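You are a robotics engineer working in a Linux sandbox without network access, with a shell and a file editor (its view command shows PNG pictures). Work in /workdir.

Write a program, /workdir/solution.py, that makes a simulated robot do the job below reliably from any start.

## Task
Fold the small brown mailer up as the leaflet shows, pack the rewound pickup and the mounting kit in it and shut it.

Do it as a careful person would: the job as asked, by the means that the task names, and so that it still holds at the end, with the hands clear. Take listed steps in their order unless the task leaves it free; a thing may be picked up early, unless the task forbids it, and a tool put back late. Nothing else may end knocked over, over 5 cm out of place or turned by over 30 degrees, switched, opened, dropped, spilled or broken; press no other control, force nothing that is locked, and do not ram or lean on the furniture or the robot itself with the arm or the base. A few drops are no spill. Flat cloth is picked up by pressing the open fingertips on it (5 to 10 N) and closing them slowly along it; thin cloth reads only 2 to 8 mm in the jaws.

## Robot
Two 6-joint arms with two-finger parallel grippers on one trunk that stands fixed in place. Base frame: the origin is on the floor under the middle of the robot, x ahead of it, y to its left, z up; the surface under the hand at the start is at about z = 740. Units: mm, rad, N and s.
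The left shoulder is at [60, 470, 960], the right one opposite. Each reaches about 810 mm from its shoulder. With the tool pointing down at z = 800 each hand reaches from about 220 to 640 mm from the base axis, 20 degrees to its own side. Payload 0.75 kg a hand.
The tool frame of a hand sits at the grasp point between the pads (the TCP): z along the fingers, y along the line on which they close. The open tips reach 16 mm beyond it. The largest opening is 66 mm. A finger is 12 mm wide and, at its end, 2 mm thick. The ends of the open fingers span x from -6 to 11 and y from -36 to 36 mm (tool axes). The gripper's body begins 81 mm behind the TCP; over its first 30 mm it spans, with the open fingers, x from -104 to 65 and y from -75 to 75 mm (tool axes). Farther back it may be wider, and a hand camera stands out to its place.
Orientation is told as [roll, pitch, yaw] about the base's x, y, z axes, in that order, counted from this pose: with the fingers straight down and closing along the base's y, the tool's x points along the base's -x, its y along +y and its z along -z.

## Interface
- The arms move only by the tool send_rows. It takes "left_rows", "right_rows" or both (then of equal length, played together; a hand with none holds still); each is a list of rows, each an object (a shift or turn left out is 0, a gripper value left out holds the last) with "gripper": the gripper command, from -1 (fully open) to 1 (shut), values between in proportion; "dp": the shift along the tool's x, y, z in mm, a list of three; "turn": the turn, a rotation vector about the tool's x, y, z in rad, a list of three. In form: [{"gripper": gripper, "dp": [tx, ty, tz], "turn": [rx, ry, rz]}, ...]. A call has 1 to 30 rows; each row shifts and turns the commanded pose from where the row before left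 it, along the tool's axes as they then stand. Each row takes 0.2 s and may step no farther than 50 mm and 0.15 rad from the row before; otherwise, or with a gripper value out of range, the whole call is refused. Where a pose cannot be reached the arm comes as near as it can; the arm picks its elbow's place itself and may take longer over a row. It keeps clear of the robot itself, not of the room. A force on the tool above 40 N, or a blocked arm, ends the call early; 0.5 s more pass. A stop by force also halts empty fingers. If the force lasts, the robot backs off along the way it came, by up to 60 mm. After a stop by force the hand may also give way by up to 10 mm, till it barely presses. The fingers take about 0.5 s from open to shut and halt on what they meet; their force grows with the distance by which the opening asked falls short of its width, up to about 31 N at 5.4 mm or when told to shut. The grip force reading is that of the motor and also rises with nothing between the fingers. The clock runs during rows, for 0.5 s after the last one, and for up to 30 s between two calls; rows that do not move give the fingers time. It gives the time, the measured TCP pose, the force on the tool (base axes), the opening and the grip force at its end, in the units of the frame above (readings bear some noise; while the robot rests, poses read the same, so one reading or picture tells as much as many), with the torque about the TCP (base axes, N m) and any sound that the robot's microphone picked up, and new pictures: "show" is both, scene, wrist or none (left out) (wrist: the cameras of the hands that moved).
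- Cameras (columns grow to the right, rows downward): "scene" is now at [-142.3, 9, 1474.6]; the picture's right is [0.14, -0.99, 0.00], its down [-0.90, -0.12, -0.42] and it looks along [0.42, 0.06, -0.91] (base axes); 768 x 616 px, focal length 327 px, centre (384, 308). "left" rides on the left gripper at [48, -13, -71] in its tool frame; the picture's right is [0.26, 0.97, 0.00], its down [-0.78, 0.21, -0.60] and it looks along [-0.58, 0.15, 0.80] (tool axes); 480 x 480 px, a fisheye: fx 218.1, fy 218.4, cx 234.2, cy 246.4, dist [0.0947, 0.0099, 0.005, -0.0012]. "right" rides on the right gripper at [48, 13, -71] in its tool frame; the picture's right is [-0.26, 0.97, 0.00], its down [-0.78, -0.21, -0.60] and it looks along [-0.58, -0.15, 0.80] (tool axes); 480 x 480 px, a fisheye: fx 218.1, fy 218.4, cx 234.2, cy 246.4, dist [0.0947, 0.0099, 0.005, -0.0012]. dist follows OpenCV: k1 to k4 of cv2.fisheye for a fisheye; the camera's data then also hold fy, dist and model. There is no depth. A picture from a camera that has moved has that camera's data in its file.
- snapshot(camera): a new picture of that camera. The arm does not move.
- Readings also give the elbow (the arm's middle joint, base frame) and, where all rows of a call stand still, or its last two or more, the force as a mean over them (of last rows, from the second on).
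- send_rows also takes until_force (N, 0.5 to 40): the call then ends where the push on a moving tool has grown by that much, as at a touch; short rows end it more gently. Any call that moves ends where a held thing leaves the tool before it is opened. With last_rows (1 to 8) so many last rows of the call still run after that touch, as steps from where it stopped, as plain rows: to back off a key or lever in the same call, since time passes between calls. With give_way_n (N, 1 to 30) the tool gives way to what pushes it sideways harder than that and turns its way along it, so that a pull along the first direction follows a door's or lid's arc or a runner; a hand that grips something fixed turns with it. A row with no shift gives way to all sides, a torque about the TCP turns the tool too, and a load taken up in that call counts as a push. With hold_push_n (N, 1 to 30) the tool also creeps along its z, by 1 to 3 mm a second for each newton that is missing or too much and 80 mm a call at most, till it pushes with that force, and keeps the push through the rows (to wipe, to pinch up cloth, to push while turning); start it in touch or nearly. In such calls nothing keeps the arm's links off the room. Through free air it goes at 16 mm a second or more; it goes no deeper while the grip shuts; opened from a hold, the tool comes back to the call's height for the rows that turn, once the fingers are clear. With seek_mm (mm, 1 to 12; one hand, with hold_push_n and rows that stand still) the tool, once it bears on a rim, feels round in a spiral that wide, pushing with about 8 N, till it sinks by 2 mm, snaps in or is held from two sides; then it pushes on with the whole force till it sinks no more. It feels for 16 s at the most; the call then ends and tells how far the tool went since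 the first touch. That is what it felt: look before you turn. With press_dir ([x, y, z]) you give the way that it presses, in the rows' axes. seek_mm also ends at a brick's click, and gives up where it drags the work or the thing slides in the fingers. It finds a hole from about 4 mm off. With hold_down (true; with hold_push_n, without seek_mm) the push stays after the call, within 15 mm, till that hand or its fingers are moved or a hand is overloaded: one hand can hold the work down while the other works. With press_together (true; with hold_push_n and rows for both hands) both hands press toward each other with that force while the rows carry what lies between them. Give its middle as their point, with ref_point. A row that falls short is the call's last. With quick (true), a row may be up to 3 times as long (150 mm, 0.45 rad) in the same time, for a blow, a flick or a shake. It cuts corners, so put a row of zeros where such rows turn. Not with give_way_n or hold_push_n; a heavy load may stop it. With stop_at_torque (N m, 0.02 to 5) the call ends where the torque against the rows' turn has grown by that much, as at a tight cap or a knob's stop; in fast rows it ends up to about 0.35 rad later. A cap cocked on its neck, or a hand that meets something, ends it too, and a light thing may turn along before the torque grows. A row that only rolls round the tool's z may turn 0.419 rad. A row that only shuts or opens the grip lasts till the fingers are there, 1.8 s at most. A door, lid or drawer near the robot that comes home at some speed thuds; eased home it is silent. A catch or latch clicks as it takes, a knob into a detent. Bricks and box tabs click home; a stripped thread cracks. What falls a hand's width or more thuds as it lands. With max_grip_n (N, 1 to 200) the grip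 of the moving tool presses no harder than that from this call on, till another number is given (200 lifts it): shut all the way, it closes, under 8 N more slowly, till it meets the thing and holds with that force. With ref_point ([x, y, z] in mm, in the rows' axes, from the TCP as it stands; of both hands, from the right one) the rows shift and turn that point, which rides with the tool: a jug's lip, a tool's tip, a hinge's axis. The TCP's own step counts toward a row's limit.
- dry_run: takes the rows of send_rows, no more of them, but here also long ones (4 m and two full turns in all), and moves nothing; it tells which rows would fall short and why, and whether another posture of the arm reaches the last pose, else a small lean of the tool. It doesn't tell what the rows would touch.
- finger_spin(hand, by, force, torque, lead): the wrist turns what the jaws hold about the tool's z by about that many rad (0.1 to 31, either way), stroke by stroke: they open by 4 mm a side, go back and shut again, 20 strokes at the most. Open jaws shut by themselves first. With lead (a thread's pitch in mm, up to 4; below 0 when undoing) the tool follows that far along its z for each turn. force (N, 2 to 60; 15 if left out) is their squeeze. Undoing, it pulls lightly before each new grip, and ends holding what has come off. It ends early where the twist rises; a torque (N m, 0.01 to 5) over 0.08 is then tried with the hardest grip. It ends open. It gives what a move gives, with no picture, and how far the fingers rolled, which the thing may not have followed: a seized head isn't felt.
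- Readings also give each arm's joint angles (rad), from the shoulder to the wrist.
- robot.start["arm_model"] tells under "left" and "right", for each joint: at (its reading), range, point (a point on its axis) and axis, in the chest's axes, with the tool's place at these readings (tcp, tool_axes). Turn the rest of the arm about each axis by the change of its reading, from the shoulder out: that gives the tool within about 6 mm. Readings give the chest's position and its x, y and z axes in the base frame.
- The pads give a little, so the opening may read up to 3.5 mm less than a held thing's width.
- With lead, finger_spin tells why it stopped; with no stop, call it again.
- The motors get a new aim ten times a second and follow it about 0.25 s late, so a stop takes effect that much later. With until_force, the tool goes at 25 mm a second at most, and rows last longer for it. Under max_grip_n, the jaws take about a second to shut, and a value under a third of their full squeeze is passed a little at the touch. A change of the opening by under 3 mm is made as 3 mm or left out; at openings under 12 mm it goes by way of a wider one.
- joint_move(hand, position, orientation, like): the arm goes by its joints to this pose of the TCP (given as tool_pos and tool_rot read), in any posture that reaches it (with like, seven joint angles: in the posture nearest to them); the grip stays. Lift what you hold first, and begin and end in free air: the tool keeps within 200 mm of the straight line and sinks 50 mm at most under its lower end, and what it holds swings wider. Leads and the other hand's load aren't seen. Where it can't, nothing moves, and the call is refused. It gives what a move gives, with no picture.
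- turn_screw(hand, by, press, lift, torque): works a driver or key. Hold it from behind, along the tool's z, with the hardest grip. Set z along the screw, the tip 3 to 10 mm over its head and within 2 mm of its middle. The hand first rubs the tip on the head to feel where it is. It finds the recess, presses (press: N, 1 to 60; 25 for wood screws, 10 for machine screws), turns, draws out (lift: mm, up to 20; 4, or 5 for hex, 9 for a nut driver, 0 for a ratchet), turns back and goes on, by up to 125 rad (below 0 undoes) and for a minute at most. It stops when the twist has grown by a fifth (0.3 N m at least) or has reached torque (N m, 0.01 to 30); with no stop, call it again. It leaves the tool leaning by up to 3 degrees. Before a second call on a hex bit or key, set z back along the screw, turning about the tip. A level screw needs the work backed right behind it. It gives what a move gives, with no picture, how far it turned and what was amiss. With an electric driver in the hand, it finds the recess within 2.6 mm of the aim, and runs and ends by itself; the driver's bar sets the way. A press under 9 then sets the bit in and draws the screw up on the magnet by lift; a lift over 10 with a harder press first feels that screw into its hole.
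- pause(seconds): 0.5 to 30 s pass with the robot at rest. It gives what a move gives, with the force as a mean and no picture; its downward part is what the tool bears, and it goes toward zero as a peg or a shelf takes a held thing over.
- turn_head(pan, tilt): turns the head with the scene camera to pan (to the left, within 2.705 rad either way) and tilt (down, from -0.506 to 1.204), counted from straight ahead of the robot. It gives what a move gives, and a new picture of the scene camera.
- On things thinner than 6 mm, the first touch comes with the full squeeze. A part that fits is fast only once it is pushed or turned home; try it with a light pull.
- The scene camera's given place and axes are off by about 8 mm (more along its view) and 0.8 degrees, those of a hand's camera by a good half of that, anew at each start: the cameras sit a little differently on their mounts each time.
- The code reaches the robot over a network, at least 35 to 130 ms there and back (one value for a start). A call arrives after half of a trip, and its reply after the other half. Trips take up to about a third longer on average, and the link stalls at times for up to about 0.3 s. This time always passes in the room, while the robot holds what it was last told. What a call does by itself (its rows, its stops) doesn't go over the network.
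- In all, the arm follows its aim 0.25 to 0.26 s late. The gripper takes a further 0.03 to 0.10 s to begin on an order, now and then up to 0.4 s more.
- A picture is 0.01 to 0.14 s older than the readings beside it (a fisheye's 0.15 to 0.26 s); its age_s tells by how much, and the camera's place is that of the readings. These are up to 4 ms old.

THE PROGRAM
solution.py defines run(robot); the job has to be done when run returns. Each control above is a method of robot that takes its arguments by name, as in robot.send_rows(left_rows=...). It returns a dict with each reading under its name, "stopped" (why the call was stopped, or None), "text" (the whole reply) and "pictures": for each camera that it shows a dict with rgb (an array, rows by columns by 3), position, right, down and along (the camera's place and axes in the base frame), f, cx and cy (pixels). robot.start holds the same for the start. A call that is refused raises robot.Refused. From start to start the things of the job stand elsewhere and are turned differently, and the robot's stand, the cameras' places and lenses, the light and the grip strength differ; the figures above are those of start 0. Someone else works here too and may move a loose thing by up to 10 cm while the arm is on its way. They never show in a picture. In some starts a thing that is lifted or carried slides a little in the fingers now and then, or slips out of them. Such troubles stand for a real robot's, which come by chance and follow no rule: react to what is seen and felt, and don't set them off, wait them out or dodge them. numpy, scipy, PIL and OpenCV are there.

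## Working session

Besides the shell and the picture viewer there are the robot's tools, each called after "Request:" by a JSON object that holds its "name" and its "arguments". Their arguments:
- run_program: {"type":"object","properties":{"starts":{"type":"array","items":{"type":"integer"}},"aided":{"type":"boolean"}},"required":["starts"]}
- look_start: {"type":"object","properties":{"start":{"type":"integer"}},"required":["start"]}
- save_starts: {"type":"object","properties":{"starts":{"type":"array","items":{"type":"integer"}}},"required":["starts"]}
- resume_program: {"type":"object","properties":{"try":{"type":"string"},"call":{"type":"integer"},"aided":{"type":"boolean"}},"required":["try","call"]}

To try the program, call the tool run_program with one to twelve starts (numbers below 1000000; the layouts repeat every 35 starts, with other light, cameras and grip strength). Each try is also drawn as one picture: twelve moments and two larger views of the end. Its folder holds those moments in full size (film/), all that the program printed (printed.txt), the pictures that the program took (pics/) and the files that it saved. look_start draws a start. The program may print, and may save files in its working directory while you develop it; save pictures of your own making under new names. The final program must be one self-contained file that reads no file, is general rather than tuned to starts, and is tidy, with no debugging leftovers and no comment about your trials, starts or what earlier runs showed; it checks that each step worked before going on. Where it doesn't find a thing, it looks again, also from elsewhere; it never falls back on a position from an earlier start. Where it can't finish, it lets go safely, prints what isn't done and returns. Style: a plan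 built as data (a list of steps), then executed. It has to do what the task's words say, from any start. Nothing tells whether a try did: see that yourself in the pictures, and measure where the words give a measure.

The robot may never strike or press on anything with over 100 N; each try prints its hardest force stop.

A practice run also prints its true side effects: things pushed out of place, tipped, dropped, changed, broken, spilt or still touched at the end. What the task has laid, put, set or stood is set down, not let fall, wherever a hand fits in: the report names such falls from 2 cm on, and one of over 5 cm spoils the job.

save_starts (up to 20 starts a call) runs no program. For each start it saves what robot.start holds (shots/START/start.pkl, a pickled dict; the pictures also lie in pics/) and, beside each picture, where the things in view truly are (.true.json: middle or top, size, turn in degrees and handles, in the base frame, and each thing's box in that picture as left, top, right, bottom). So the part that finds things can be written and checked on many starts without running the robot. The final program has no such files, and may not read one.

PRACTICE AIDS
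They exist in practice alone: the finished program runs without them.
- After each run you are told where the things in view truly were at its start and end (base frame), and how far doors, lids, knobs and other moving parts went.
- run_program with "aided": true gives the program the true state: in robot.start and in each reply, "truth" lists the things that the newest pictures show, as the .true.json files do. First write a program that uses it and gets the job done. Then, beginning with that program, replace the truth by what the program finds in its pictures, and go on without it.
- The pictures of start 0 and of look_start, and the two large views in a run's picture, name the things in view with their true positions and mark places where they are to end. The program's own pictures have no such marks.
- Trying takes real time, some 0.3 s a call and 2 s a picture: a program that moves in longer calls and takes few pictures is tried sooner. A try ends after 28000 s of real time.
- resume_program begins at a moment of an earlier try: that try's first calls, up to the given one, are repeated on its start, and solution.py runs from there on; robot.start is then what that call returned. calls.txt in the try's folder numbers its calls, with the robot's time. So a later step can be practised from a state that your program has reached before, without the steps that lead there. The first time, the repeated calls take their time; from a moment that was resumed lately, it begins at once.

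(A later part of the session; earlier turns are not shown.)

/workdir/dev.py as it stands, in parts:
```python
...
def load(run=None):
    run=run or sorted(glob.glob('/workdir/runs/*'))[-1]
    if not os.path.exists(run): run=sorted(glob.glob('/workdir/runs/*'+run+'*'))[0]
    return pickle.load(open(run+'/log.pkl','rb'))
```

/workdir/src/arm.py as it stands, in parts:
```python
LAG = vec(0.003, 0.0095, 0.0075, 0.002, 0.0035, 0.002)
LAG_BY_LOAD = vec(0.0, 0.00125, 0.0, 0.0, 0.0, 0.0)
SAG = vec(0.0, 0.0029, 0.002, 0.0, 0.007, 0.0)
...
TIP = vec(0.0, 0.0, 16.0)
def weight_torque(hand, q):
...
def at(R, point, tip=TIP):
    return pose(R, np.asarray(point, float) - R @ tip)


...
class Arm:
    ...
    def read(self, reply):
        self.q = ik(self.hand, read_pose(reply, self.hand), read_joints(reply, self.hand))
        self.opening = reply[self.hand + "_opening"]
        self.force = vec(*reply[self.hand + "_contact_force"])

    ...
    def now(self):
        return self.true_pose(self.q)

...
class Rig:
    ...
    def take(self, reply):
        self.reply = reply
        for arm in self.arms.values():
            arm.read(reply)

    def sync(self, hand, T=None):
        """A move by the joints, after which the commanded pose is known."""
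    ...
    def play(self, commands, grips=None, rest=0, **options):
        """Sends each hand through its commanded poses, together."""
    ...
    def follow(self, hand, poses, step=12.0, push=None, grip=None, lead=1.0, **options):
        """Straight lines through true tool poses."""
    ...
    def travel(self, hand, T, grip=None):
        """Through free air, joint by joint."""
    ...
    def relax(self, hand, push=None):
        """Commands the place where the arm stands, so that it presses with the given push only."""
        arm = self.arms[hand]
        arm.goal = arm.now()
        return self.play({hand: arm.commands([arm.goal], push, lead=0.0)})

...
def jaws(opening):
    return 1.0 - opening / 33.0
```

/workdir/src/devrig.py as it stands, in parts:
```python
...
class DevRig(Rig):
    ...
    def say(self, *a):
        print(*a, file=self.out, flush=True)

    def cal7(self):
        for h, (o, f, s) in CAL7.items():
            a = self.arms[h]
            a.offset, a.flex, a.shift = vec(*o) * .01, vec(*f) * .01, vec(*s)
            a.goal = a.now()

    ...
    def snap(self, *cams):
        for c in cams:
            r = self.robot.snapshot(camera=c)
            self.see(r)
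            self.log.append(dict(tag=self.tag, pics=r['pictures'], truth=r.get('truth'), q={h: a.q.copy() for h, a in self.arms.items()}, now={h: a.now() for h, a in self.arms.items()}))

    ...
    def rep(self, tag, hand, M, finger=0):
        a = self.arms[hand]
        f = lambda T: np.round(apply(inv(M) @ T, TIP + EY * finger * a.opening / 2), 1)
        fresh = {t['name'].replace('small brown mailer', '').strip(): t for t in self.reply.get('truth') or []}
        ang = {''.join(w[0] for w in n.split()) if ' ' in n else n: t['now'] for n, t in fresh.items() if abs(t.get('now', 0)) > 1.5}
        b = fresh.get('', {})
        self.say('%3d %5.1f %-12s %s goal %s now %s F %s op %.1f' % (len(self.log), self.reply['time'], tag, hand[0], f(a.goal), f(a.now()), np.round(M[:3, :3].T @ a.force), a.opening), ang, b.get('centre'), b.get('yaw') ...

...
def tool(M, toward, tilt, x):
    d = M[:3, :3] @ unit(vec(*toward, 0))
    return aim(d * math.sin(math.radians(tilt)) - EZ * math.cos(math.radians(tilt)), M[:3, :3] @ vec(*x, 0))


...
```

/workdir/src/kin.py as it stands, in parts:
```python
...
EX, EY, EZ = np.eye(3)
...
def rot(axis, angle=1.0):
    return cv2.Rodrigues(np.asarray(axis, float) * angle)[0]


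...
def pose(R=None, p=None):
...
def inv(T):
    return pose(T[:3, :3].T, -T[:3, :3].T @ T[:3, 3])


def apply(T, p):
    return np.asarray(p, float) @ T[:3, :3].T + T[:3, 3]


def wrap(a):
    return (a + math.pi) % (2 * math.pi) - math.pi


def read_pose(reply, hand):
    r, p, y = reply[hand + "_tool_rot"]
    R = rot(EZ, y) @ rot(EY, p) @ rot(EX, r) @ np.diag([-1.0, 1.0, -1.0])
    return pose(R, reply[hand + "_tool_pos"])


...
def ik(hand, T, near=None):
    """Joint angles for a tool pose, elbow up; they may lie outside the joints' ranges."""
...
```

View /workdir/v/a.png

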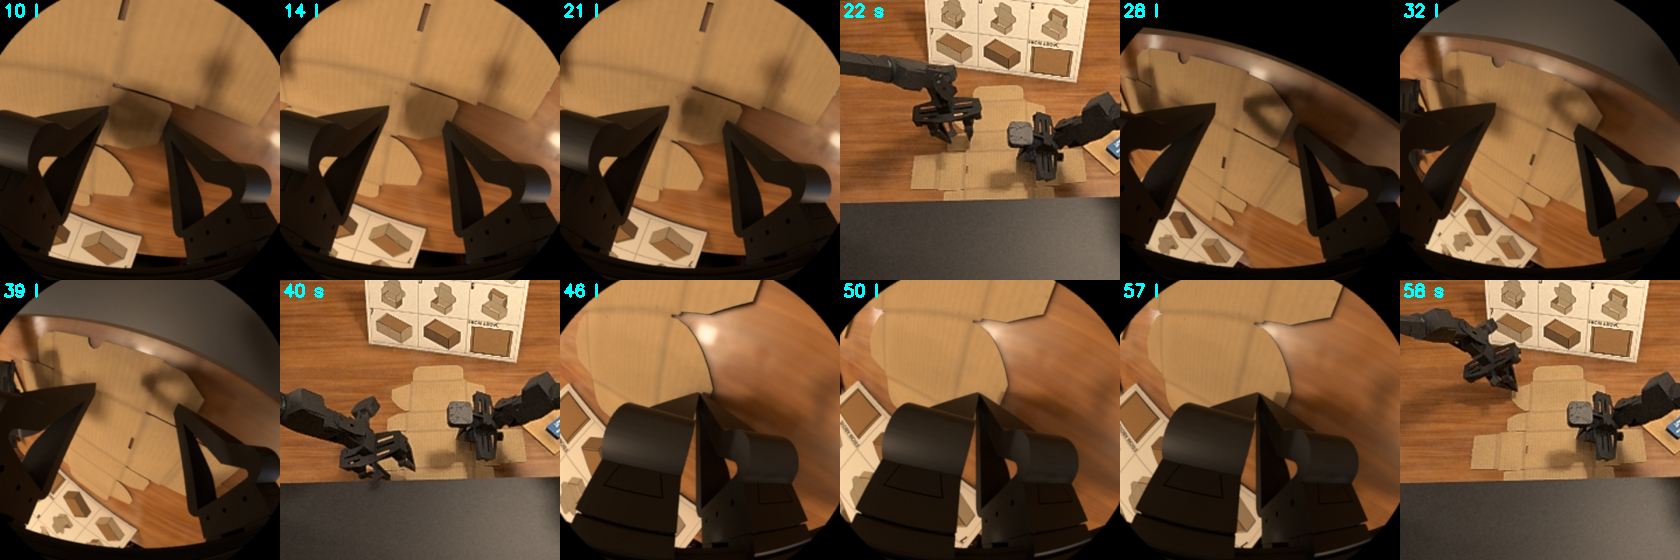

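```bash
cd /workdir && cat > src/e4.py <<'EOF'


def body(G):
    G.cal7()
    M = pose(rot(EZ, math.radians(-87.9)), [302, 68, 740])
    P = lambda *p: apply(M, p)
    Rr = tool(M, (-1, 0.3), 40, (1, 0))
    Rl = tool(M, (1, 0), 6, (0, -1))
    G.sync('left', at(Rl, P(-150, 73, 90)))
    G.sync('right', at(Rr, P(40, 20, 60)))
    G.follow('right', [at(Rr, P(40, 20, 15))], grip=1)
    G.follow('right', [at(Rr, P(40, 20, 2))], step=6); G.rep('touch', 'right', M)
    G.relax('right', -EZ * 18); G.rep('hold', 'right', M)
    a = G.arms['left']

    def scoop(edge, hinge, y, overs, tilt, force, press, x=(0, -1)):
        G.say('---', edge, y, tilt, force, press)
        M[:2, 3] = G.M()[:2, 3]
        Rl = tool(M, (1, 0), tilt, x)
        f = -np.sign(Rl[:, 1] @ M[:3, 0])
        tip = TIP + EY * f * 33
        rep = lambda t: G.rep(t + ' %.1f' % G.reply['left_gripper_force'], 'left', M, f)
        G.play({}, {'left': -1}, rest=1, max_grip_n=200)
        G.travel('left', at(Rl, P(edge - 4, y, 15), tip))
        G.follow('left', [at(Rl, P(edge - 4, y, -2), tip)], step=4); rep('down')
        G.relax('left', -EZ * press); rep('relax')
        G.play({}, {'left': 1}, rest=5, max_grip_n=force); rep('closed')
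        G.snap('left')
        if a.opening > 20:
            tip = TIP + EY * f * a.opening / 2
            L = hinge - edge
            x0 = apply(inv(M) @ a.now(), tip)[0]
            arc = lambda a, r: at(Rl, P(x0 + L - r * math.cos(math.radians(a)), y, r * math.sin(math.radians(a))), tip)
            for h in (3, 6, 12, 20, 30):
                G.follow('left', [arc(math.degrees(math.asin(h / L)), L)], step=3); rep('lift')
                if a.opening < 15:
                    break
            G.snap('left')
        if a.opening > 15:
            G.play({}, {'left': jaws(a.opening)}, rest=1, max_grip_n=200)
            last = math.degrees(math.asin(30 / L))
            r = L * .7
            for over in overs:
                G.follow('left', [arc(a, r) for a in np.linspace(last, over, 6)], step=8); rep('arc %d' % over)
                last = max(over - 80, 12)
                G.follow('left', [arc(a, r) for a in np.linspace(over, last, 5)], step=10); rep('back')
                G.take(G.robot.pause(seconds=3)); rep('wait')
            G.snap('left', 'scene')
        G.follow('left', [at(Rl, P(edge - 15, y, 25), tip), at(Rl, P(edge - 15, y, 70), tip)], step=25); rep('away')

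    scoop(-126, -80, 78, (75, 110), 4, 1.5, 4)
    scoop(-126, -80, -75, (75, 110), 4, 3, 4)
    scoop(-120.3, -72, 170, (75, 110), 4, 2, 8)
    scoop(-205.7, -83, -25, (50,), 4, 2, 4)
EOF
./mk kin.py cam.py model.py arm.py devrig.py e4.py
```

```text
(no output)
```

Request:
{"name": "run_program", "arguments": {"starts": [7], "aided": true}}

```text
start 7: the program ran to its end; ended at 61 s after 36 calls; force stops 0; side effects: pickup mailer is still touched; picture: runs/010_start7/film.png
truly, at the start (base frame, mm): small brown mailer middle [302.0, 68.0, 741.0], turned -88.0 degrees; rewound pickup middle [410.0, -174.0, 756.0], turned 130.0 degrees; small brown mailer inside top [306.0, 68.0, 743.0], turned -88.0 degrees; mounting kit middle [347.0, -226.0, 756.0], turned 130.0 degrees; small brown mailer back wall middle [383.0, 71.0, 741.0], turned to -0.0 degrees (shut 90.0, open 0.0); small brown mailer left back ear middle [378.0, 173.0, 741.0], turned to 0.0 degrees (shut 90.0, open 0.0); small brown mailer left outer wall middle [298.0, 181.0, 741.0], turned to -0.0 degrees (shut 90.0, open 0.0); small brown mailer front wall middle [222.0, 65.0, 741.0], turned to 0.0 degrees (shut 90.0, open 0.0); small brown mailer left wall top middle [297.0, 214.0, 741.0], turned to -0.0 degrees (shut 90.0, open 0.0); small brown mailer left front ear middle [219.0, 168.0, 741.0], turned to -0.0 degrees (shut 90.0, open 0.0); small brown mailer lid middle [463.0, 74.0, 741.0], turned to -0.0 degrees (shut 90.0, open 0.0); small brown mailer right back ear middle [385.0, -31.0, 741.0], turned to 0.0 degrees (shut 90.0, open 0.0); small brown mailer left lid wing middle [459.0, 167.0, 741.0], turned to 0.0 degrees (shut 90.0, open 0.0); small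 brown mailer left inner wall middle [296.0, 246.0, 741.0], turned to -0.0 degrees (shut 90.0, open 0.0); small brown mailer right outer wall middle [306.0, -45.0, 741.0], turned to -0.0 degrees (shut 90.0, open 0.0); small brown mailer right front ear middle [226.0, -37.0, 741.0], turned to -0.0 degrees (shut 90.0, open 0.0)
truly, at the end (base frame, mm): small brown mailer middle [302.0, 67.0, 741.0], turned -89.0 degrees; small brown mailer inside top [306.0, 67.0, 743.0], turned -89.0 degrees; mounting kit middle [347.0, -226.0, 756.0], turned 130.0 degrees; small brown mailer right outer wall middle [305.0, -46.0, 742.0], turned to 0.0 degrees (shut 90.0, open 0.0); small brown mailer right back ear middle [385.0, -33.0, 742.0], turned to 0.0 degrees (shut 90.0, open 0.0); small brown mailer back wall middle [384.0, 69.0, 741.0], turned to 0.0 degrees (shut 90.0, open 0.0); small brown mailer right wall top middle [306.0, -79.0, 742.0], turned to -0.0 degrees (shut 90.0, open 0.0); small brown mailer left inner wall middle [298.0, 245.0, 742.0], turned to -0.0 degrees (shut 90.0, open 0.0); small brown mailer left wall top middle [299.0, 213.0, 742.0], turned to -0.0 degrees (shut 90.0, open 0.0); small brown mailer right front ear middle [225.0, -37.0, 742.0], turned to 0.0 degrees (shut 90.0, open 0.0); small brown mailer front wall middle [222.0, 65.0, 742.0], turned to 0.0 degrees (shut 90.0, open 0.0); small brown mailer left outer wall middle [300.0, 180.0, 742.0], turned to 0.0 degrees (shut 90.0, open 0.0); small brown mailer right inner wall middle [307.0, -111.0, 742.0], turned to -0.0 degrees (shut 90.0, open 0.0); small brown mailer left front ear middle [220.0, 168.0, 742.0], turned to 0.0 degrees (shut 90.0, open 0.0); small brown mailer right lid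 wing middle [465.0, -22.0, 742.0], turned to 0.0 degrees (shut 90.0, open 0.0); small brown mailer lid middle [463.0, 71.0, 742.0], turned to -0.0 degrees (shut 90.0, open 0.0)
truly, parts that move: small brown mailer back wall turns from 90 (shut) to 0 (open) degrees: -0 at the start, -0 to -0 on the way, 0 at the end; small brown mailer left back ear turns from 90 (shut) to 0 (open) degrees: 0 at the start, 0 to 1.3 on the way, 1.3 at the end; small brown mailer left outer wall turns from 90 (shut) to 0 (open) degrees: -0 at the start, -0 to -0 on the way, 0 at the end; small brown mailer front wall turns from 90 (shut) to 0 (open) degrees: 0 at the start, 0 to 0 on the way, 0 at the end; small brown mailer left wall top turns from 90 (shut) to 0 (open) degrees: -0 at the start, -0 to -0 on the way, -0 at the end; small brown mailer left front ear turns from 90 (shut) to 0 (open) degrees: -0 at the start, -0 to -0 on the way, 0 at the end; small brown mailer lid turns from 90 (shut) to 0 (open) degrees: -0 at the start, -0 to -0 on the way, -0 at the end; small brown mailer right back ear turns from 90 (shut) to 0 (open) degrees: 0 at the start, 0 to 0 on the way, 0 at the end
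```

```bash
cd /workdir && cat runs/010_start7/out.txt | cut -c1-170
```

```text
  4   6.4 touch        r goal [40. 20.  2.] now [37.6 20.4  7.5] F [11. -6. 13.] op 0.0 {} [303.0, 70.0, 742.0] -88.0 0
  5   7.2 hold         r goal [37.6 20.4  7.5] now [38.5 20.1  7.1] F [-12.   6.   9.] op 0.0 {} [303.0, 70.0, 741.0] -88.0 0
--- -126 78 4 1.5 4
  8  11.1 down 0.1     l goal [-130.   78.   -2.] now [-129.7   77.8   -0.9] F [-1.  1. 10.] op 65.9 {} [303.0, 69.0, 741.0] -88.0 0
  9  11.8 relax 0.0    l goal [-129.7   77.8   -0.9] now [-129.6   77.7   -1. ] F [2. 1. 2.] op 65.9 {} [303.0, 69.0, 741.0] -88.0 0
 10  18.4 closed 1.7   l goal [-119.5   77.7   -0.2] now [-123.3   78.3   -0.7] F [0. 3. 4.] op 45.4 {} [303.0, 68.0, 741.0] -88.0 0
 12  20.5 lift 0.1     l goal [-113.5   78.     3.7] now [-116.6   77.7    3.7] F [ 2.  2. -6.] op 25.9 {} [303.0, 68.0, 741.0] -89.0 0
 13  21.5 lift 0.2     l goal [-105.8   78.     7.2] now [-105.9   79.     8.1] F [-0.  0. -9.] op 11.2 {} [303.0, 68.0, 741.0] -89.0 0
 15  22.9 away 4.7     l goal [-118.4   78.    71.6] now [-117.5   79.3   71.6] F [ 0. -1. -7.] op 0.0 {} [303.0, 68.0, 741.0] -89.0 0
--- -126 -75 4 3 4
 18  27.9 down 0.1     l goal [-130.  -75.   -2.] now [-132.   -76.3    5.6] F [-8. -4.  5.] op 65.9 {} [303.0, 68.0, 741.0] -89.0 0
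 19  28.7 relax 0.0    l goal [-132.   -76.3    5.6] now [-136.4  -79.3    6. ] F [-0. -0. -8.] op 65.9 {} [303.0, 68.0, 741.0] -89.0 0
 20  34.4 closed 24.1  l goal [-99.1 -76.3   7.7] now [-102.1  -78.    10.3] F [-0.  0. -7.] op 0.0 {} [303.0, 67.0, 741.0] -89.0 0
 22  35.8 away 24.4    l goal [-108.1  -75.    72.3] now [-106.2  -74.    82.4] F [ 0. -1. -8.] op 0.0 {} [303.0, 67.0, 741.0] -89.0 0
--- -120.3 170 4 2 8
 25  40.6 down 0.1     l goal [-124.3  170.    -2. ] now [-123.1  173.2   11. ] F [ 1. -0.  5.] op 65.9 {} [303.0, 67.0, 741.0] -89.0 0
 26  41.4 relax 0.1    l goal [-123.1  173.2   11. ] now [-125.6  169.4    9.9] F [ 6.  6. -3.] op 65.9 {} [303.0, 67.0, 741.0] -89.0 0
 27  47.0 closed 0.0   l goal [-90.2 173.3  13.5] now [-93.4 167.6  12.4] F [ 1.  1. -2.] op 0.0 {} [303.0, 67.0, 741.0] -89.0 0
 29  48.2 away 0.0     l goal [-102.4  170.    72.3] now [-100.1  172.3   83.3] F [ 0. -0. -7.] op 0.0 {} [303.0, 67.0, 741.0] -89.0 0
--- -205.7 -25 4 2 4
 32  52.9 down 0.0     l goal [-209.7  -25.    -2. ] now [-208.8  -25.7    7.9] F [2. 2. 6.] op 65.9 {} [303.0, 67.0, 741.0] -89.0 0
 33  53.7 relax 0.1    l goal [-208.8  -25.7    7.9] now [-211.6  -29.    10.3] F [  2.   1. -10.] op 65.9 {} [303.0, 67.0, 741.0] -89.0 0
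 34  59.5 closed 0.1   l goal [-175.9  -25.7   10.2] now [-178.5  -27.9   14.5] F [ 5.  4. -6.] op 0.0 {} [302.0, 67.0, 741.0] -89.0 0
 36  60.7 away 0.1     l goal [-187.8  -25.    72.3] now [-185.7  -23.    81.9] F [ 0. -1. -9.] op 0.0 {} [302.0, 67.0, 741.0] -89.0 0
```

```bash
cd /workdir && python3 - <<'EOF'
exec(open('dev.py').read())
L=load('010')
for i in (9,11,12,14):
    d=L[i]
    print(i+1,d['stopped'],[l for l in d['text'].split('\n') if not l.startswith(('left_','right_','chest','head','truth'))][:6])
    print('   cmd',d['cmd']['left'][:3,3],'read',d['left_tool_pos'],[ (t['name'][19:],t['now']) for t in d['truth'] if abs(t.get('now',0))>.2])
EOF
cat runs/010_start7/calls.txt | cut -c1-200 | sed -n 8,16p
```

```text
10 None ['time: 18.4', "left joints allow a turn about the tool's z of: [3.665, -2.269]"]
   cmd [381.01 179.96 762.33] read [379.3, 185.5, 755.9] []
12 None ['time: 20.5', "left joints allow a turn about the tool's z of: [3.665, -2.269]"]
   cmd [384.54 181.97 776.85] read [378.7, 188.5, 759.8] [('left back ear', 1.3)]
13 None ['time: 21.5', "left joints allow a turn about the tool's z of: [3.665, -2.269]"]
   cmd [387.57 176.42 783.24] read [380.0, 185.3, 763.6] [('left back ear', 1.3)]
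15 None ['time: 22.9', "left joints allow a turn about the tool's z of: [3.665, -2.269]"]
   cmd [387.45 198.36 846.72] read [380.6, 202.1, 827.1] [('left back ear', 1.3)]
8 11.1 s send_rows
9 11.8 s send_rows
10 18.4 s send_rows
11 18.5 s snapshot
12 20.5 s send_rows
13 21.5 s send_rows
14 21.6 s snapshot
15 22.9 s send_rows
16 25.2 s send_rows
```

```bash
cd /workdir && python3 - <<'EOF'
exec(open('dev.py').read())
L=load('010')
for i,d in enumerate(L):
    if 'cmd' not in d or i<5: continue
    q=ik('left',read_pose(d,'left'));c=ik('left',d['cmd']['left'])
    st=wrap(c-q)+SAG*weight_torque('left',q)
    print(i+1,d['time'],d['stopped'],'cmd-read',d['cmd']['left'][:3,3]-d['left_tool_pos'],'strain/lag',st/(LAG+LAG_BY_LOAD*abs(weight_torque('left',q))),d['left_contact_force'],d['left_opening'],[l for l in d['text'].split('\n') if not l.startswith(('left','right','chest','head','truth','time'))][:6])
EOF
```

```text
6 8.2 None cmd-read [ 1.74 -0.62  3.4 ] strain/lag [ 0.41  0.41  1.48 -0.27 -3.22  0.44] [0.5, -0.6, 3.1] 65.9 []
7 9.5 None cmd-read [ 4.37 -4.78  4.47] strain/lag [-1.3   0.95 -0.94  3.24 -0.87 -3.64] [-7.9, 7.1, 3.7] 65.9 []
8 11.1 None cmd-read [ 0.39 -1.88  0.31] strain/lag [-0.5   1.13  0.68 -1.95 -1.82  0.68] [0.8, 1.2, 10.5] 65.9 []
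9 11.8 None cmd-read [ 2.31 -1.74  5.93] strain/lag [ 0.11  0.44  0.7   0.24 -0.08  0.15] [1.1, -1.8, 2.3] 65.9 []
10 18.4 None cmd-read [ 1.71 -5.54  6.43] strain/lag [-1.85  0.47  0.21 -2.42 -1.03 -0.47] [3.4, 0.1, 4.1] 45.4 []
12 20.5 None cmd-read [ 5.84 -6.53 17.05] strain/lag [-0.85 -0.87  0.35 -0.24 -0.28  0.36] [1.8, -1.5, -6.2] 25.9 []
13 21.5 None cmd-read [ 7.57 -8.88 19.64] strain/lag [-1.8  -0.87 -1.09  2.14  1.63 -1.87] [0.0, 0.4, -8.6] 11.2 []
15 22.9 None cmd-read [ 6.85 -3.74 19.62] strain/lag [ 1.2  -1.17 -0.18 -0.36  0.54  0.78] [-1.4, -0.2, -7.2] 0.0 []
16 25.2 None cmd-read [ 6.15 -4.24 19.12] strain/lag [ 0.76 -1.11 -0.17 -1.21  0.6   0.63] [-1.1, 1.6, -0.1] 65.9 []
17 26.5 None cmd-read [ 1.25 -6.87 12.69] strain/lag [-2.69 -1.25  0.75  1.23 -0.21 -5.66] [5.5, -9.7, -7.6] 65.9 []
18 27.9 None cmd-read [ 0.21 -2.81 -7.51] strain/lag [-0.76  2.38  0.32 -3.17 -8.99  3.78] [-4.0, 7.7, 4.7] 65.9 []
19 28.7 None cmd-read [ 3.94 -5.86  3.43] strain/lag [ 0.17  0.39  0.53  0.33 -7.01 -0.02] [-0.4, 0.0, -8.5] 65.9 []
20 34.4 None cmd-read [ 2.54 -4.56  0.63] strain/lag [-0.27  0.81  0.92 -0.23 -8.18 -2.07] [0.2, 0.1, -7.3] 0.0 []
22 35.8 None cmd-read [ 4.45 -4.81  3.3 ] strain/lag [ 0.5   0.44  0.51  2.3  -6.63 -3.32] [-1.0, -0.2, -8.2] 0.0 []
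23 37.1 None cmd-read [ 3.05 -4.91  1.6 ] strain/lag [ 0.42  0.59  1.08 -1.78 -8.56  1.4 ] [1.0, -1.3, -7.3] 65.9 []
24 39.1 None cmd-read [ 5.81 -2.32 -7.3 ] strain/lag [ 1.09  2.54 -2.34 -0.83 -3.21  3.45] [-12.2, 9.0, 1.0] 65.9 []
25 40.6 None cmd-read [ 1.19 -0.63 -8.56] strain/lag [ 0.38  2.07  0.85 -1.51 -6.44  1.76] [-0.1, -0.8, 4.7] 65.9 []
26 41.4 None cmd-read [ 3.01 -1.57  2.56] strain/lag [ 0.21  1.    0.9   0.16 -3.48  0.02] [6.7, -5.4, -2.9] 65.9 []
27 47.0 None cmd-read [ 4.61 -2.17  2.06] strain/lag [ 0.26  0.98  1.21  1.   -6.97 -0.27] [0.6, -0.8, -2.2] 0.0 []
29 48.2 None cmd-read [ 6.38 -1.47 15.87] strain/lag [ 1.54 -0.58  2.32 -0.22 -7.37  0.59] [-0.1, -0.3, -6.9] 0.0 []
30 49.6 None cmd-read [ 4.88 -1.87 12.67] strain/lag [ 0.6  -0.36  2.78  0.47 -8.25  0.02] [-1.0, -0.5, -6.8] 65.9 []
31 51.4 None cmd-read [-0.5  -1.73 -3.36] strain/lag [ -1.08   0.98   3.16  -5.12 -13.68   5.36] [7.0, -7.0, -6.6] 65.9 []
32 52.9 None cmd-read [ -1.36   0.98 -10.65] strain/lag [ -0.74   2.94   1.29  -0.51 -10.66   2.81] [2.1, -1.7, 5.6] 65.9 []
33 53.7 None cmd-read [ 4.57 -3.93  0.57] strain/lag [ 0.17  0.81  0.51 -1.02 -7.91 -0.49] [1.0, -2.3, -10.3] 65.9 []
34 59.5 None cmd-read [ 3.37 -3.73 -1.63] strain/lag [-0.55  1.24  0.63 -1.43 -8.92 -1.05] [4.2, -5.1, -6.3] 0.0 []
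36 60.7 None cmd-read [ 4.65 -2.67  1.74] strain/lag [ 0.46  0.28  1.41  1.78 -8.9  -2.58] [-1.4, -0.2, -8.8] 0.0 []
```

```bash
cd /workdir && sed -i "s/if abs(t.get('now', 0)) > 1.5/if abs(t.get('now', 0)) > 0.25/" src/devrig.py
cat > src/e4.py <<'EOF'


def body(G):
    G.cal7()
    M = pose(rot(EZ, math.radians(-87.9)), [302, 68, 740])
    P = lambda *p: apply(M, p)
    Rr = tool(M, (-1, 0.3), 40, (1, 0))
    Rl = tool(M, (1, 0), 6, (0, -1))
    G.sync('left', at(Rl, P(-150, 73, 90)))
    G.sync('right', at(Rr, P(40, 40, 60)))
    G.follow('right', [at(Rr, P(40, 40, 15))], grip=1)
    G.follow('right', [at(Rr, P(40, 40, 2))], step=6); G.rep('touch', 'right', M)
    G.relax('right', -EZ * 22); G.rep('hold', 'right', M)
    a = G.arms['left']

    def scoop(edge, hinge, y, overs, tilt, force, press, x=(0, -1), step=3):
        G.say('---', edge, y, tilt, force, press)
        M[:2, 3] = G.M()[:2, 3]
        Rl = tool(M, (1, 0), tilt, x)
        f = -np.sign(Rl[:, 1] @ M[:3, 0])
        tip = TIP + EY * f * 33
        rep = lambda t: G.rep(t + ' %.1f' % G.reply['left_gripper_force'], 'left', M, f)
        G.play({}, {'left': -1}, rest=1, max_grip_n=200)
        G.travel('left', at(Rl, P(edge - 4, y, 15), tip))
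        G.follow('left', [at(Rl, P(edge - 4, y, -2), tip)], step=4); rep('down')
        G.relax('left', -EZ * press); rep('relax')
        G.play({}, {'left': 1}, rest=2, max_grip_n=force); rep('closed')
        G.snap('left')
        if a.opening > 10:
            A = a.goal
            for h in (2, 4, 7, 11, 16):
                G.follow('left', [pose(None, EZ * h) @ A], step=step); rep('lift')
                if a.opening < 5:
                    break
            G.snap('left')
        G.follow('left', [pose(None, EZ * 25) @ a.goal, at(Rl, P(edge - 15, y, 50), tip)], step=25); rep('away')

    scoop(-126, -80, 78, (75, 110), 4, 3, 4)
    scoop(-126, -80, 78, (75, 110), 4, 3, 4)
    scoop(-120.3, -72, 170, (75, 110), 4, 5, 8)
    scoop(-205.7, -83, 25, (50,), 4, 2, 4)
    scoop(-205.7, -83, 25, (50,), 4, 4, 4)
EOF
./mk kin.py cam.py model.py arm.py devrig.py e4.py
```

```text
(no output)
```

Request:
{"name": "run_program", "arguments": {"starts": [7], "aided": true}}

```text
start 7: the program ran to its end; ended at 94 s after 69 calls; force stops 0; side effects: pickup mailer is still touched; picture: runs/011_start7/film.png
truly, at the start (base frame, mm): small brown mailer middle [302.0, 68.0, 741.0], turned -88.0 degrees; rewound pickup middle [410.0, -174.0, 756.0], turned 130.0 degrees; small brown mailer inside top [306.0, 68.0, 743.0], turned -88.0 degrees; mounting kit middle [347.0, -226.0, 756.0], turned 130.0 degrees; small brown mailer back wall middle [383.0, 71.0, 741.0], turned to -0.0 degrees (shut 90.0, open 0.0); small brown mailer left back ear middle [378.0, 173.0, 741.0], turned to 0.0 degrees (shut 90.0, open 0.0); small brown mailer left outer wall middle [298.0, 181.0, 741.0], turned to -0.0 degrees (shut 90.0, open 0.0); small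 brown mailer front wall middle [222.0, 65.0, 741.0], turned to 0.0 degrees (shut 90.0, open 0.0); small brown mailer left wall top middle [297.0, 214.0, 741.0], turned to -0.0 degrees (shut 90.0, open 0.0); small brown mailer left front ear middle [219.0, 168.0, 741.0], turned to -0.0 degrees (shut 90.0, open 0.0); small brown mailer lid middle [463.0, 74.0, 741.0], turned to -0.0 degrees (shut 90.0, open 0.0); small brown mailer right back ear middle [385.0, -31.0, 741.0], turned to 0.0 degrees (shut 90.0, open 0.0); small brown mailer left lid wing middle [459.0, 167.0, 741.0], turned to 0.0 degrees (shut 90.0, open 0.0); small brown mailer left inner wall middle [296.0, 246.0, 741.0], turned to -0.0 degrees (shut 90.0, open 0.0); small brown mailer right outer wall middle [306.0, -45.0, 741.0], turned to -0.0 degrees (shut 90.0, open 0.0); small brown mailer right front ear middle [226.0, -37.0, 741.0], turned to -0.0 degrees (shut 90.0, open 0.0)
truly, at the end (base frame, mm): small brown mailer middle [303.0, 65.0, 741.0], turned -90.0 degrees; small brown mailer inside top [307.0, 65.0, 743.0], turned -90.0 degrees; mounting kit middle [347.0, -226.0, 756.0], turned 130.0 degrees; small brown mailer right back ear middle [383.0, -37.0, 742.0], turned to 0.0 degrees (shut 90.0, open 0.0); small brown mailer left inner wall middle [302.0, 243.0, 742.0], turned to 0.1 degrees (shut 90.0, open 0.0); small brown mailer back wall middle [384.0, 66.0, 742.0], turned to 0.0 degrees (shut 90.0, open 0.0); small brown mailer right outer wall middle [304.0, -48.0, 742.0], turned to 0.0 degrees (shut 90.0, open 0.0); small brown mailer left wall top middle [302.0, 211.0, 742.0], turned to -0.1 degrees (shut 90.0, open 0.0); small brown mailer right wall top middle [304.0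, -80.0, 742.0], turned to -0.0 degrees (shut 90.0, open 0.0); small brown mailer left outer wall middle [303.0, 178.0, 742.0], turned to 0.0 degrees (shut 90.0, open 0.0); small brown mailer left back ear middle [382.0, 168.0, 744.0], turned to 7.5 degrees (shut 90.0, open 0.0); small brown mailer right front ear middle [224.0, -37.0, 742.0], turned to 0.0 degrees (shut 90.0, open 0.0); small brown mailer front wall middle [223.0, 65.0, 742.0], turned to 0.0 degrees (shut 90.0, open 0.0); small brown mailer right lid wing middle [464.0, -27.0, 742.0], turned to 0.0 degrees (shut 90.0, open 0.0); small brown mailer right inner wall middle [304.0, -112.0, 742.0], turned to -0.0 degrees (shut 90.0, open 0.0); small brown mailer lid middle [464.0, 66.0, 742.0], turned to 0.0 degrees (shut 90.0, open 0.0)
truly, parts that move: small brown mailer back wall turns from 90 (shut) to 0 (open) degrees: -0 at the start, -0 to -0 on the way, 0 at the end; small brown mailer left back ear turns from 90 (shut) to 0 (open) degrees: 0 at the start, 0 to 24.2 on the way, 7.5 at the end; small brown mailer left outer wall turns from 90 (shut) to 0 (open) degrees: -0 at the start, -0 to 3.4 on the way, 0 at the end; small brown mailer front wall turns from 90 (shut) to 0 (open) degrees: 0 at the start, 0 to 0 on the way, 0 at the end; small brown mailer left wall top turns from 90 (shut) to 0 (open) degrees: -0 at the start, -0.1 to 7.9 on the way, -0.1 at the end; small brown mailer left front ear turns from 90 (shut) to 0 (open) degrees: -0 at the start, -0 to -0 on the way, 0 at the end; small brown mailer lid turns from 90 (shut) to 0 (open) degrees: -0 at the start, -0 to -0 on the way, 0 at the end; small brown mailer right back ear turns from 90 (shut) to 0 (open) degrees: 0 at the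 start, 0 to 0 on the way, 0 at the end
```

```bash
cd /workdir && cat runs/011_start7/out.txt | cut -c1-170
```

```text
  4   6.4 touch        r goal [40. 40.  2.] now [38.  40.8  7.4] F [11. -7. 12.] op 0.0 {} [303.0, 70.0, 741.0] -88.0 0
  5   7.2 hold         r goal [38.  40.8  7.4] now [39.3 40.3  6.9] F [-14.   9.  12.] op 0.0 {} [303.0, 69.0, 742.0] -88.0 0
--- -126 78 4 3 4
  8  10.9 down 0.1     l goal [-130.   78.   -2.] now [-129.    78.4   -0.8] F [-3. -1.  9.] op 65.9 {} [302.0, 68.0, 741.0] -88.0 0
  9  11.6 relax 0.0    l goal [-129.    78.4   -0.8] now [-129.    78.4   -0.9] F [-1. -2.  3.] op 65.9 {} [302.0, 68.0, 741.0] -88.0 0
 10  17.6 closed 1.0   l goal [-1.191e+02  7.840e+01 -1.000e-01] now [-124.    78.9   -0.8] F [-0.  4.  5.] op 46.1 {} [302.0, 67.0, 741.0] -88.0 0
 12  18.9 lift 3.1     l goal [-118.    78.4    2. ] now [-123.2   79.    -0.3] F [-2.  4. -9.] op 43.9 {'lbe': 1.3} [302.0, 67.0, 741.0] -88.0 0
 13  19.7 lift 2.4     l goal [-118.    78.4    4. ] now [-123.1   78.9    0.9] F [-5.  1. -9.] op 43.9 {'lbe': 2.7} [302.0, 67.0, 741.0] -88.0 0
 14  20.5 lift 2.9     l goal [-118.2   78.4    7. ] now [-122.5   79.6    3.7] F [-2.  4. -9.] op 44.3 {'lbe': 6.2} [302.0, 67.0, 741.0] -88.0 0
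 15  21.4 lift 2.2     l goal [-118.    78.4   11. ] now [-122.1   79.7    8.2] F [-2.  2. -9.] op 43.9 {'lbe': 11.6} [302.0, 67.0, 741.0] -89.0 0
 16  22.9 lift 2.7     l goal [-116.2   78.4   16.1] now [-120.4   79.9   13.9] F [-2.  3. -8.] op 40.3 {'lbe': 18.5} [302.0, 67.0, 741.0] -89.0 0
 18  25.0 away 0.1     l goal [-116.9   78.    51.7] now [-117.8   76.7   50.8] F [ 9.  9. -6.] op 17.6 {'lbe': 3.6} [302.0, 67.0, 741.0] -89.0 0
--- -126 78 4 3 4
 21  29.7 down 0.0     l goal [-130.   78.   -2.] now [-130.8   77.5   -0.8] F [-0.  2. 12.] op 65.9 {'lbe': 3.6} [302.0, 67.0, 741.0] -89.0 0
 22  30.5 relax 0.1    l goal [-130.8   77.5   -0.8] now [-130.7   77.4   -0.9] F [2. 2. 4.] op 65.9 {'lbe': 3.6} [302.0, 67.0, 741.0] -89.0 0
 23  36.4 closed 2.7   l goal [-119.8   77.4   -0. ] now [-123.6   77.4   -0.8] F [-6. -4.  4.] op 43.9 {'lbe': 3.6} [302.0, 66.0, 741.0] -89.0 0
 25  37.4 lift 4.4     l goal [-119.4   77.4    2. ] now [-123.4   77.2    0.4] F [-10.  -2.  -8.] op 43.2 {'lbe': 5.6} [302.0, 66.0, 741.0] -89.0 0
 26  38.1 lift 3.5     l goal [-118.7   77.4    4.1] now [-122.7   78.1    1.9] F [ 1.  8. -7.] op 41.8 {'lbe': 7.4} [303.0, 66.0, 741.0] -89.0 0
 27  38.9 lift 2.5     l goal [-118.5   77.4    7.1] now [-122.3   78.3    6. ] F [-1.  5. -8.] op 41.4 {'lbe': 12.3} [303.0, 66.0, 741.0] -89.0 0
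 28  40.4 lift 4.3     l goal [-117.    77.4   11.2] now [-121.    78.8   10. ] F [-2.  3. -8.] op 38.2 {'lbe': 17.4} [303.0, 66.0, 741.0] -89.0 0
 29  41.9 lift 2.4     l goal [-115.    77.4   16.3] now [-119.3   78.9   15.3] F [-3.  3. -8.] op 34.2 {'lbe': 24.1} [303.0, 66.0, 741.0] -89.0 0
 31  43.5 away 0.1     l goal [-116.9   78.    51.7] now [-117.8   77.8   50.5] F [ 9.  8. -6.] op 17.6 {'lbe': 7.5} [303.0, 66.0, 741.0] -89.0 0
--- -120.3 170 4 5 8
 34  47.5 down 0.0     l goal [-124.3  170.    -2. ] now [-122.3  172.    -0.6] F [1. 2. 7.] op 65.9 {'lbe': 7.5} [303.0, 66.0, 741.0] -89.0 0
 35  48.3 relax 0.0    l goal [-122.3  172.    -0.6] now [-122.6  172.1   -0.6] F [4. 6. 8.] op 65.9 {'lbe': 7.5} [303.0, 66.0, 741.0] -89.0 0
 36  54.7 closed 5.1   l goal [-112.6  172.     0.2] now [-122.1  172.4   -1.1] F [-4.  2. 13.] op 46.4 {'lbe': 7.5} [303.0, 66.0, 741.0] -89.0 0
 38  56.1 lift 0.0     l goal [-106.5  172.     2.7] now [-103.5  173.5    3.8] F [-2. -1. -3.] op 34.2 {'lbe': 7.5} [303.0, 66.0, 741.0] -90.0 0
 39  57.1 lift 0.0     l goal [-99.  172.    5.3] now [-99.2 173.    4.8] F [10. 14. -8.] op 19.1 {'lbe': 7.5} [303.0, 66.0, 741.0] -90.0 0
 40  57.8 lift 0.1     l goal [-92.7 172.    8.8] now [-93.7 170.3   7.4] F [ 4.  4. -7.] op 6.5 {'lbe': 7.5} [303.0, 66.0, 741.0] -90.0 0
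 41  58.8 lift 16.7    l goal [-89.5 172.   13. ] now [-90.1 171.7  12.5] F [ 7. 10. -8.] op 0.0 {'lbe': 7.5} [303.0, 66.0, 741.0] -90.0 0
 43  59.8 away 17.0    l goal [-102.4  170.    52.3] now [-101.   170.7   52.8] F [10. 13. -6.] op 0.0 {'lbe': 7.5} [303.0, 66.0, 741.0] -90.0 0
--- -205.7 25 4 2 4
 46  64.1 down 0.0     l goal [-209.7   25.    -2. ] now [-2.113e+02  2.270e+01 -2.000e-01] F [-3. -5. 16.] op 65.9 {'lbe': 7.5} [303.0, 66.0, 741.0] -90.0 0
 47  64.9 relax 0.1    l goal [-2.113e+02  2.270e+01 -2.000e-01] now [-211.3   22.7   -0.3] F [-0. -1.  1.] op 65.9 {'lbe': 7.5} [303.0, 66.0, 741.0] -90.0 0
 48  70.8 closed 0.5   l goal [-203.8   22.7    0.3] now [-206.7   22.4   -0.4] F [-2.  2.  2.] op 50.8 {'lbe': 7.5} [303.0, 66.0, 741.0] -90.0 0
 50  72.2 lift 3.5     l goal [-202.    22.8    2.4] now [-2.061e+02  2.260e+01  2.000e-01] F [-3.  4. -9.] op 47.2 {'low': 0.4, 'lbe': 7.5} [303.0, 66.0, 741.0] -90.0 0
 51  72.9 lift 2.7     l goal [-202.    22.8    4.4] now [-206.3   22.     2.7] F [ -8.  -1. -10.] op 47.2 {'low': 1.5, 'lbe': 7.5} [303.0, 66.0, 741.0] -90.0 0
 52  73.7 lift 3.4     l goal [-202.    22.8    7.4] now [-206.4   21.8    4.5] F [ -3.   5. -10.] op 47.2 {'low': 2.2, 'lbe': 7.5} [303.0, 66.0, 741.0] -90.0 0
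 53  74.7 lift 3.4     l goal [-202.    22.8   11.4] now [-205.8   22.1    8.5] F [-0.  7. -9.] op 47.2 {'liw': 1.7, 'lwt': 2.0, 'low': 2.4, 'lbe': 7.5} [303.0, 66.0, 741
 54  75.6 lift 1.4     l goal [-201.6   22.8   16.4] now [-205.    21.7   14.6] F [-5. -1. -9.] op 46.4 {'liw': 3.5, 'lwt': 3.8, 'low': 3.4, 'lbe': 7.5} [303.0, 66.0, 741
 56  77.2 away 0.1     l goal [-204.1   25.    51.2] now [-204.7   22.6   50.6] F [ 6.  5. -7.] op 32.8 {'liw': 0.7, 'lwt': 0.5, 'lbe': 7.5} [303.0, 66.0, 741.0] -90.0 0
--- -205.7 25 4 4 4
 59  80.7 down 0.2     l goal [-209.7   25.    -2. ] now [-209.5   25.    -0.4] F [ 3.  3. 16.] op 65.9 {'liw': 0.7, 'lwt': 0.5, 'lbe': 7.5} [303.0, 66.0, 741.0] -90.0 0
 60  81.5 relax 0.0    l goal [-209.5   25.    -0.4] now [-209.5   24.9   -0.5] F [2. 5. 7.] op 65.9 {'liw': 0.7, 'lwt': 0.5, 'lbe': 7.5} [303.0, 66.0, 741.0] -90.0 0
 61  87.4 closed 3.4   l goal [-2.012e+02  2.500e+01  2.000e-01] now [-206.3   24.6   -0.4] F [-2.  3.  8.] op 49.3 {'liw': 0.6, 'lwt': 0.4, 'lbe': 7.5} [303.0, 66.0, 741
 63  88.3 lift 2.7     l goal [-201.2   25.     2.2] now [-205.9   24.2    0.3] F [ -8.  -1. -10.] op 49.3 {'liw': 0.6, 'lwt': 0.4, 'low': 0.5, 'lbe': 7.5} [303.0, 66.0, 
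 64  89.0 lift 4.0     l goal [-201.2   25.     4.2] now [-205.5   24.2    0.8] F [ -5.  -2. -10.] op 49.3 {'liw': 0.6, 'lwt': 0.4, 'low': 0.7, 'lbe': 7.5} [303.0, 66.0, 
 65  89.8 lift 3.6     l goal [-201.2   25.     7.2] now [-205.5   24.     4.8] F [ -6.   2. -10.] op 49.3 {'liw': 0.7, 'lwt': 1.0, 'low': 2.3, 'lbe': 7.5} [303.0, 66.0, 
 66  90.9 lift 2.8     l goal [-201.1   25.    11.2] now [-205.1   23.9    9.1] F [ -4.   2. -10.] op 49.0 {'liw': 2.5, 'lwt': 2.8, 'low': 2.4, 'lbe': 7.5} [303.0, 66.0, 
 67  92.4 lift 3.7     l goal [-199.6   25.    16.3] now [-203.7   23.9   15.2] F [-5.  2. -7.] op 46.1 {'liw': 7.9, 'lwt': 7.9, 'lbe': 7.5} [303.0, 65.0, 741.0] -90.0 0
 69  94.0 away 0.0     l goal [-202.3   25.    51.3] now [-202.7   22.6   50.9] F [ 7.  8. -6.] op 29.2 {'lbe': 7.5} [303.0, 65.0, 741.0] -90.0 0
```

```bash
cd /workdir
cat > src/e4.py <<'EOF'


def body(G):
    G.cal7()
    M = pose(rot(EZ, math.radians(-87.9)), [302, 68, 740])
    P = lambda *p: apply(M, p)
    Rr = tool(M, (-1, 0.3), 40, (1, 0))
    Rl = tool(M, (1, 0), 6, (0, -1))
    G.sync('left', at(Rl, P(-150, 73, 90)))
    G.sync('right', at(Rr, P(60, 40, 60)))
    G.follow('right', [at(Rr, P(60, 40, 15))], grip=1)
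    G.follow('right', [at(Rr, P(60, 40, 2))], step=6)
    G.relax('right', -EZ * 22); G.rep('hold', 'right', M)
    a = G.arms['left']

    def scoop(edge, hinge, y, overs, high, r, tilt=4, force=3, press=4, x=(0, -1), step=3):
        G.say('---', edge, y, tilt, force, press)
        M[:2, 3] = G.M()[:2, 3]
        Rl = tool(M, (1, 0), tilt, x)
        f = -np.sign(Rl[:, 1] @ M[:3, 0])
        tip = TIP + EY * f * 33
        rep = lambda t: G.rep(t, 'left', M, f)
        G.play({}, {'left': -1}, rest=1, max_grip_n=200)
        G.travel('left', at(Rl, P(edge - 4, y, 15), tip))
        G.follow('left', [at(Rl, P(edge - 4, y, -2), tip)], step=4)
        G.relax('left', -EZ * press)
        G.play({}, {'left': 1}, rest=2, max_grip_n=force); rep('closed')
        A = a.goal
        L = hinge - edge
        for h in (4, 10, high):
            G.follow('left', [pose(None, EZ * h + M[:3, 0] * (L - math.sqrt(L * L - h * h))) @ A], step=step); rep('lift')
        G.play({}, {'left': -1}, rest=1, max_grip_n=200); rep('open')
        Rl = tool(M, (1, 0), 30, x)
        arc = lambda a, r: at(Rl, P(hinge - r * math.cos(math.radians(a)), y, 2 + r * math.sin(math.radians(a))), tip)
        G.follow('left', [at(Rl, P(edge - 12, y, high), tip), at(Rl, P(edge - 12, y, 5), tip), at(Rl, P(edge + 6, y, 5), tip)], step=10); rep('under')
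        last = 10
        for over in overs:
            G.follow('left', [arc(a, r) for a in np.linspace(last, over, 6)], step=8); rep('arc %d' % over)
            last = max(over - 80, 12)
            G.follow('left', [arc(a, r) for a in np.linspace(over, last, 5)], step=10); rep('back')
            G.take(G.robot.pause(seconds=8)); rep('wait')
        G.snap('left', 'scene')
        G.follow('left', [at(Rl, P(edge - 15, y, 50), tip)], step=25); rep('away')

    scoop(-126, -80, 78, (45, 70, 90, 110, 130), 30, 36)
    scoop(-205.7, -83, 0, (45, 70, 100), 45, 50)
EOF
./mk kin.py cam.py model.py arm.py devrig.py e4.py
```

```text
(no output)
```

Request:
{"name": "run_program", "arguments": {"starts": [7], "aided": true}}

```text
start 7: the program ran to its end; ended at 157 s after 55 calls; force stops 1, the hardest at 51 N; side effects: pickup mailer is still touched; picture: runs/012_start7/film.png
truly, at the start (base frame, mm): small brown mailer middle [302.0, 68.0, 741.0], turned -88.0 degrees; rewound pickup middle [410.0, -174.0, 756.0], turned 130.0 degrees; small brown mailer inside top [306.0, 68.0, 743.0], turned -88.0 degrees; mounting kit middle [347.0, -226.0, 756.0], turned 130.0 degrees; small brown mailer back wall middle [383.0, 71.0, 741.0], turned to -0.0 degrees (shut 90.0, open 0.0); small brown mailer left back ear middle [378.0, 173.0, 741.0], turned to 0.0 degrees (shut 90.0, open 0.0); small brown mailer left outer wall middle [298.0, 181.0, 741.0], turned to -0.0 degrees (shut 90.0, open 0.0); small brown mailer front wall middle [222.0, 65.0, 741.0], turned to 0.0 degrees (shut 90.0, open 0.0); small brown mailer left wall top middle [297.0, 214.0, 741.0], turned to -0.0 degrees (shut 90.0, open 0.0); small brown mailer left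 front ear middle [219.0, 168.0, 741.0], turned to -0.0 degrees (shut 90.0, open 0.0); small brown mailer lid middle [463.0, 74.0, 741.0], turned to -0.0 degrees (shut 90.0, open 0.0); small brown mailer right back ear middle [385.0, -31.0, 741.0], turned to 0.0 degrees (shut 90.0, open 0.0); small brown mailer left lid wing middle [459.0, 167.0, 741.0], turned to 0.0 degrees (shut 90.0, open 0.0); small brown mailer left inner wall middle [296.0, 246.0, 741.0], turned to -0.0 degrees (shut 90.0, open 0.0); small brown mailer right outer wall middle [306.0, -45.0, 741.0], turned to -0.0 degrees (shut 90.0, open 0.0); small brown mailer right front ear middle [226.0, -37.0, 741.0], turned to -0.0 degrees (shut 90.0, open 0.0)
truly, at the end (base frame, mm): small brown mailer middle [310.0, 63.0, 741.0], turned -90.0 degrees; small brown mailer inside top [314.0, 63.0, 743.0], turned -90.0 degrees; mounting kit middle [348.0, -227.0, 756.0], turned 130.0 degrees; small brown mailer right outer wall middle [309.0, -50.0, 742.0], turned to 0.0 degrees (shut 90.0, open 0.0); small brown mailer right back ear middle [388.0, -40.0, 742.0], turned to 0.0 degrees (shut 90.0, open 0.0); small brown mailer right wall top middle [308.0, -83.0, 742.0], turned to -0.0 degrees (shut 90.0, open 0.0); small brown mailer back wall middle [391.0, 63.0, 741.0], turned to -0.0 degrees (shut 90.0, open 0.0); small brown mailer left inner wall middle [311.0, 241.0, 742.0], turned to 0.0 degrees (shut 90.0, open 0.0); small brown mailer left wall top middle [311.0, 209.0, 742.0], turned to -0.0 degrees (shut 90.0, open 0.0); small brown mailer right inner wall middle [308.0, -115.0, 742.0], turned to -0.0 degrees (shut 90.0, open 0.0); small brown mailer right front ear middle [229.0, -39.0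, 742.0], turned to 0.0 degrees (shut 90.0, open 0.0); small brown mailer left outer wall middle [310.0, 176.0, 742.0], turned to 0.0 degrees (shut 90.0, open 0.0); small brown mailer right lid wing middle [470.0, -31.0, 742.0], turned to 0.0 degrees (shut 90.0, open 0.0); small brown mailer front wall middle [229.0, 64.0, 742.0], turned to 0.0 degrees (shut 90.0, open 0.0); small brown mailer lid middle [470.0, 62.0, 742.0], turned to 0.0 degrees (shut 90.0, open 0.0); small brown mailer left front ear middle [231.0, 166.0, 742.0], turned to 0.0 degrees (shut 90.0, open 0.0)
truly, parts that move: small brown mailer back wall turns from 90 (shut) to 0 (open) degrees: -0 at the start, -0 to -0 on the way, -0 at the end; small brown mailer left back ear turns from 90 (shut) to 0 (open) degrees: 0 at the start, 0 to 118.9 on the way, 59.6 at the end; small brown mailer left outer wall turns from 90 (shut) to 0 (open) degrees: -0 at the start, -0 to 10 on the way, 0 at the end; small brown mailer front wall turns from 90 (shut) to 0 (open) degrees: 0 at the start, 0 to 0 on the way, 0 at the end; small brown mailer left wall top turns from 90 (shut) to 0 (open) degrees: -0 at the start, -0.2 to 11.9 on the way, -0 at the end; small brown mailer left front ear turns from 90 (shut) to 0 (open) degrees: -0 at the start, -0 to -0 on the way, 0 at the end; small brown mailer lid turns from 90 (shut) to 0 (open) degrees: -0 at the start, -0 to -0 on the way, 0 at the end; small brown mailer right back ear turns from 90 (shut) to 0 (open) degrees: 0 at the start, 0 to 0 on the way, 0 at the end
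```

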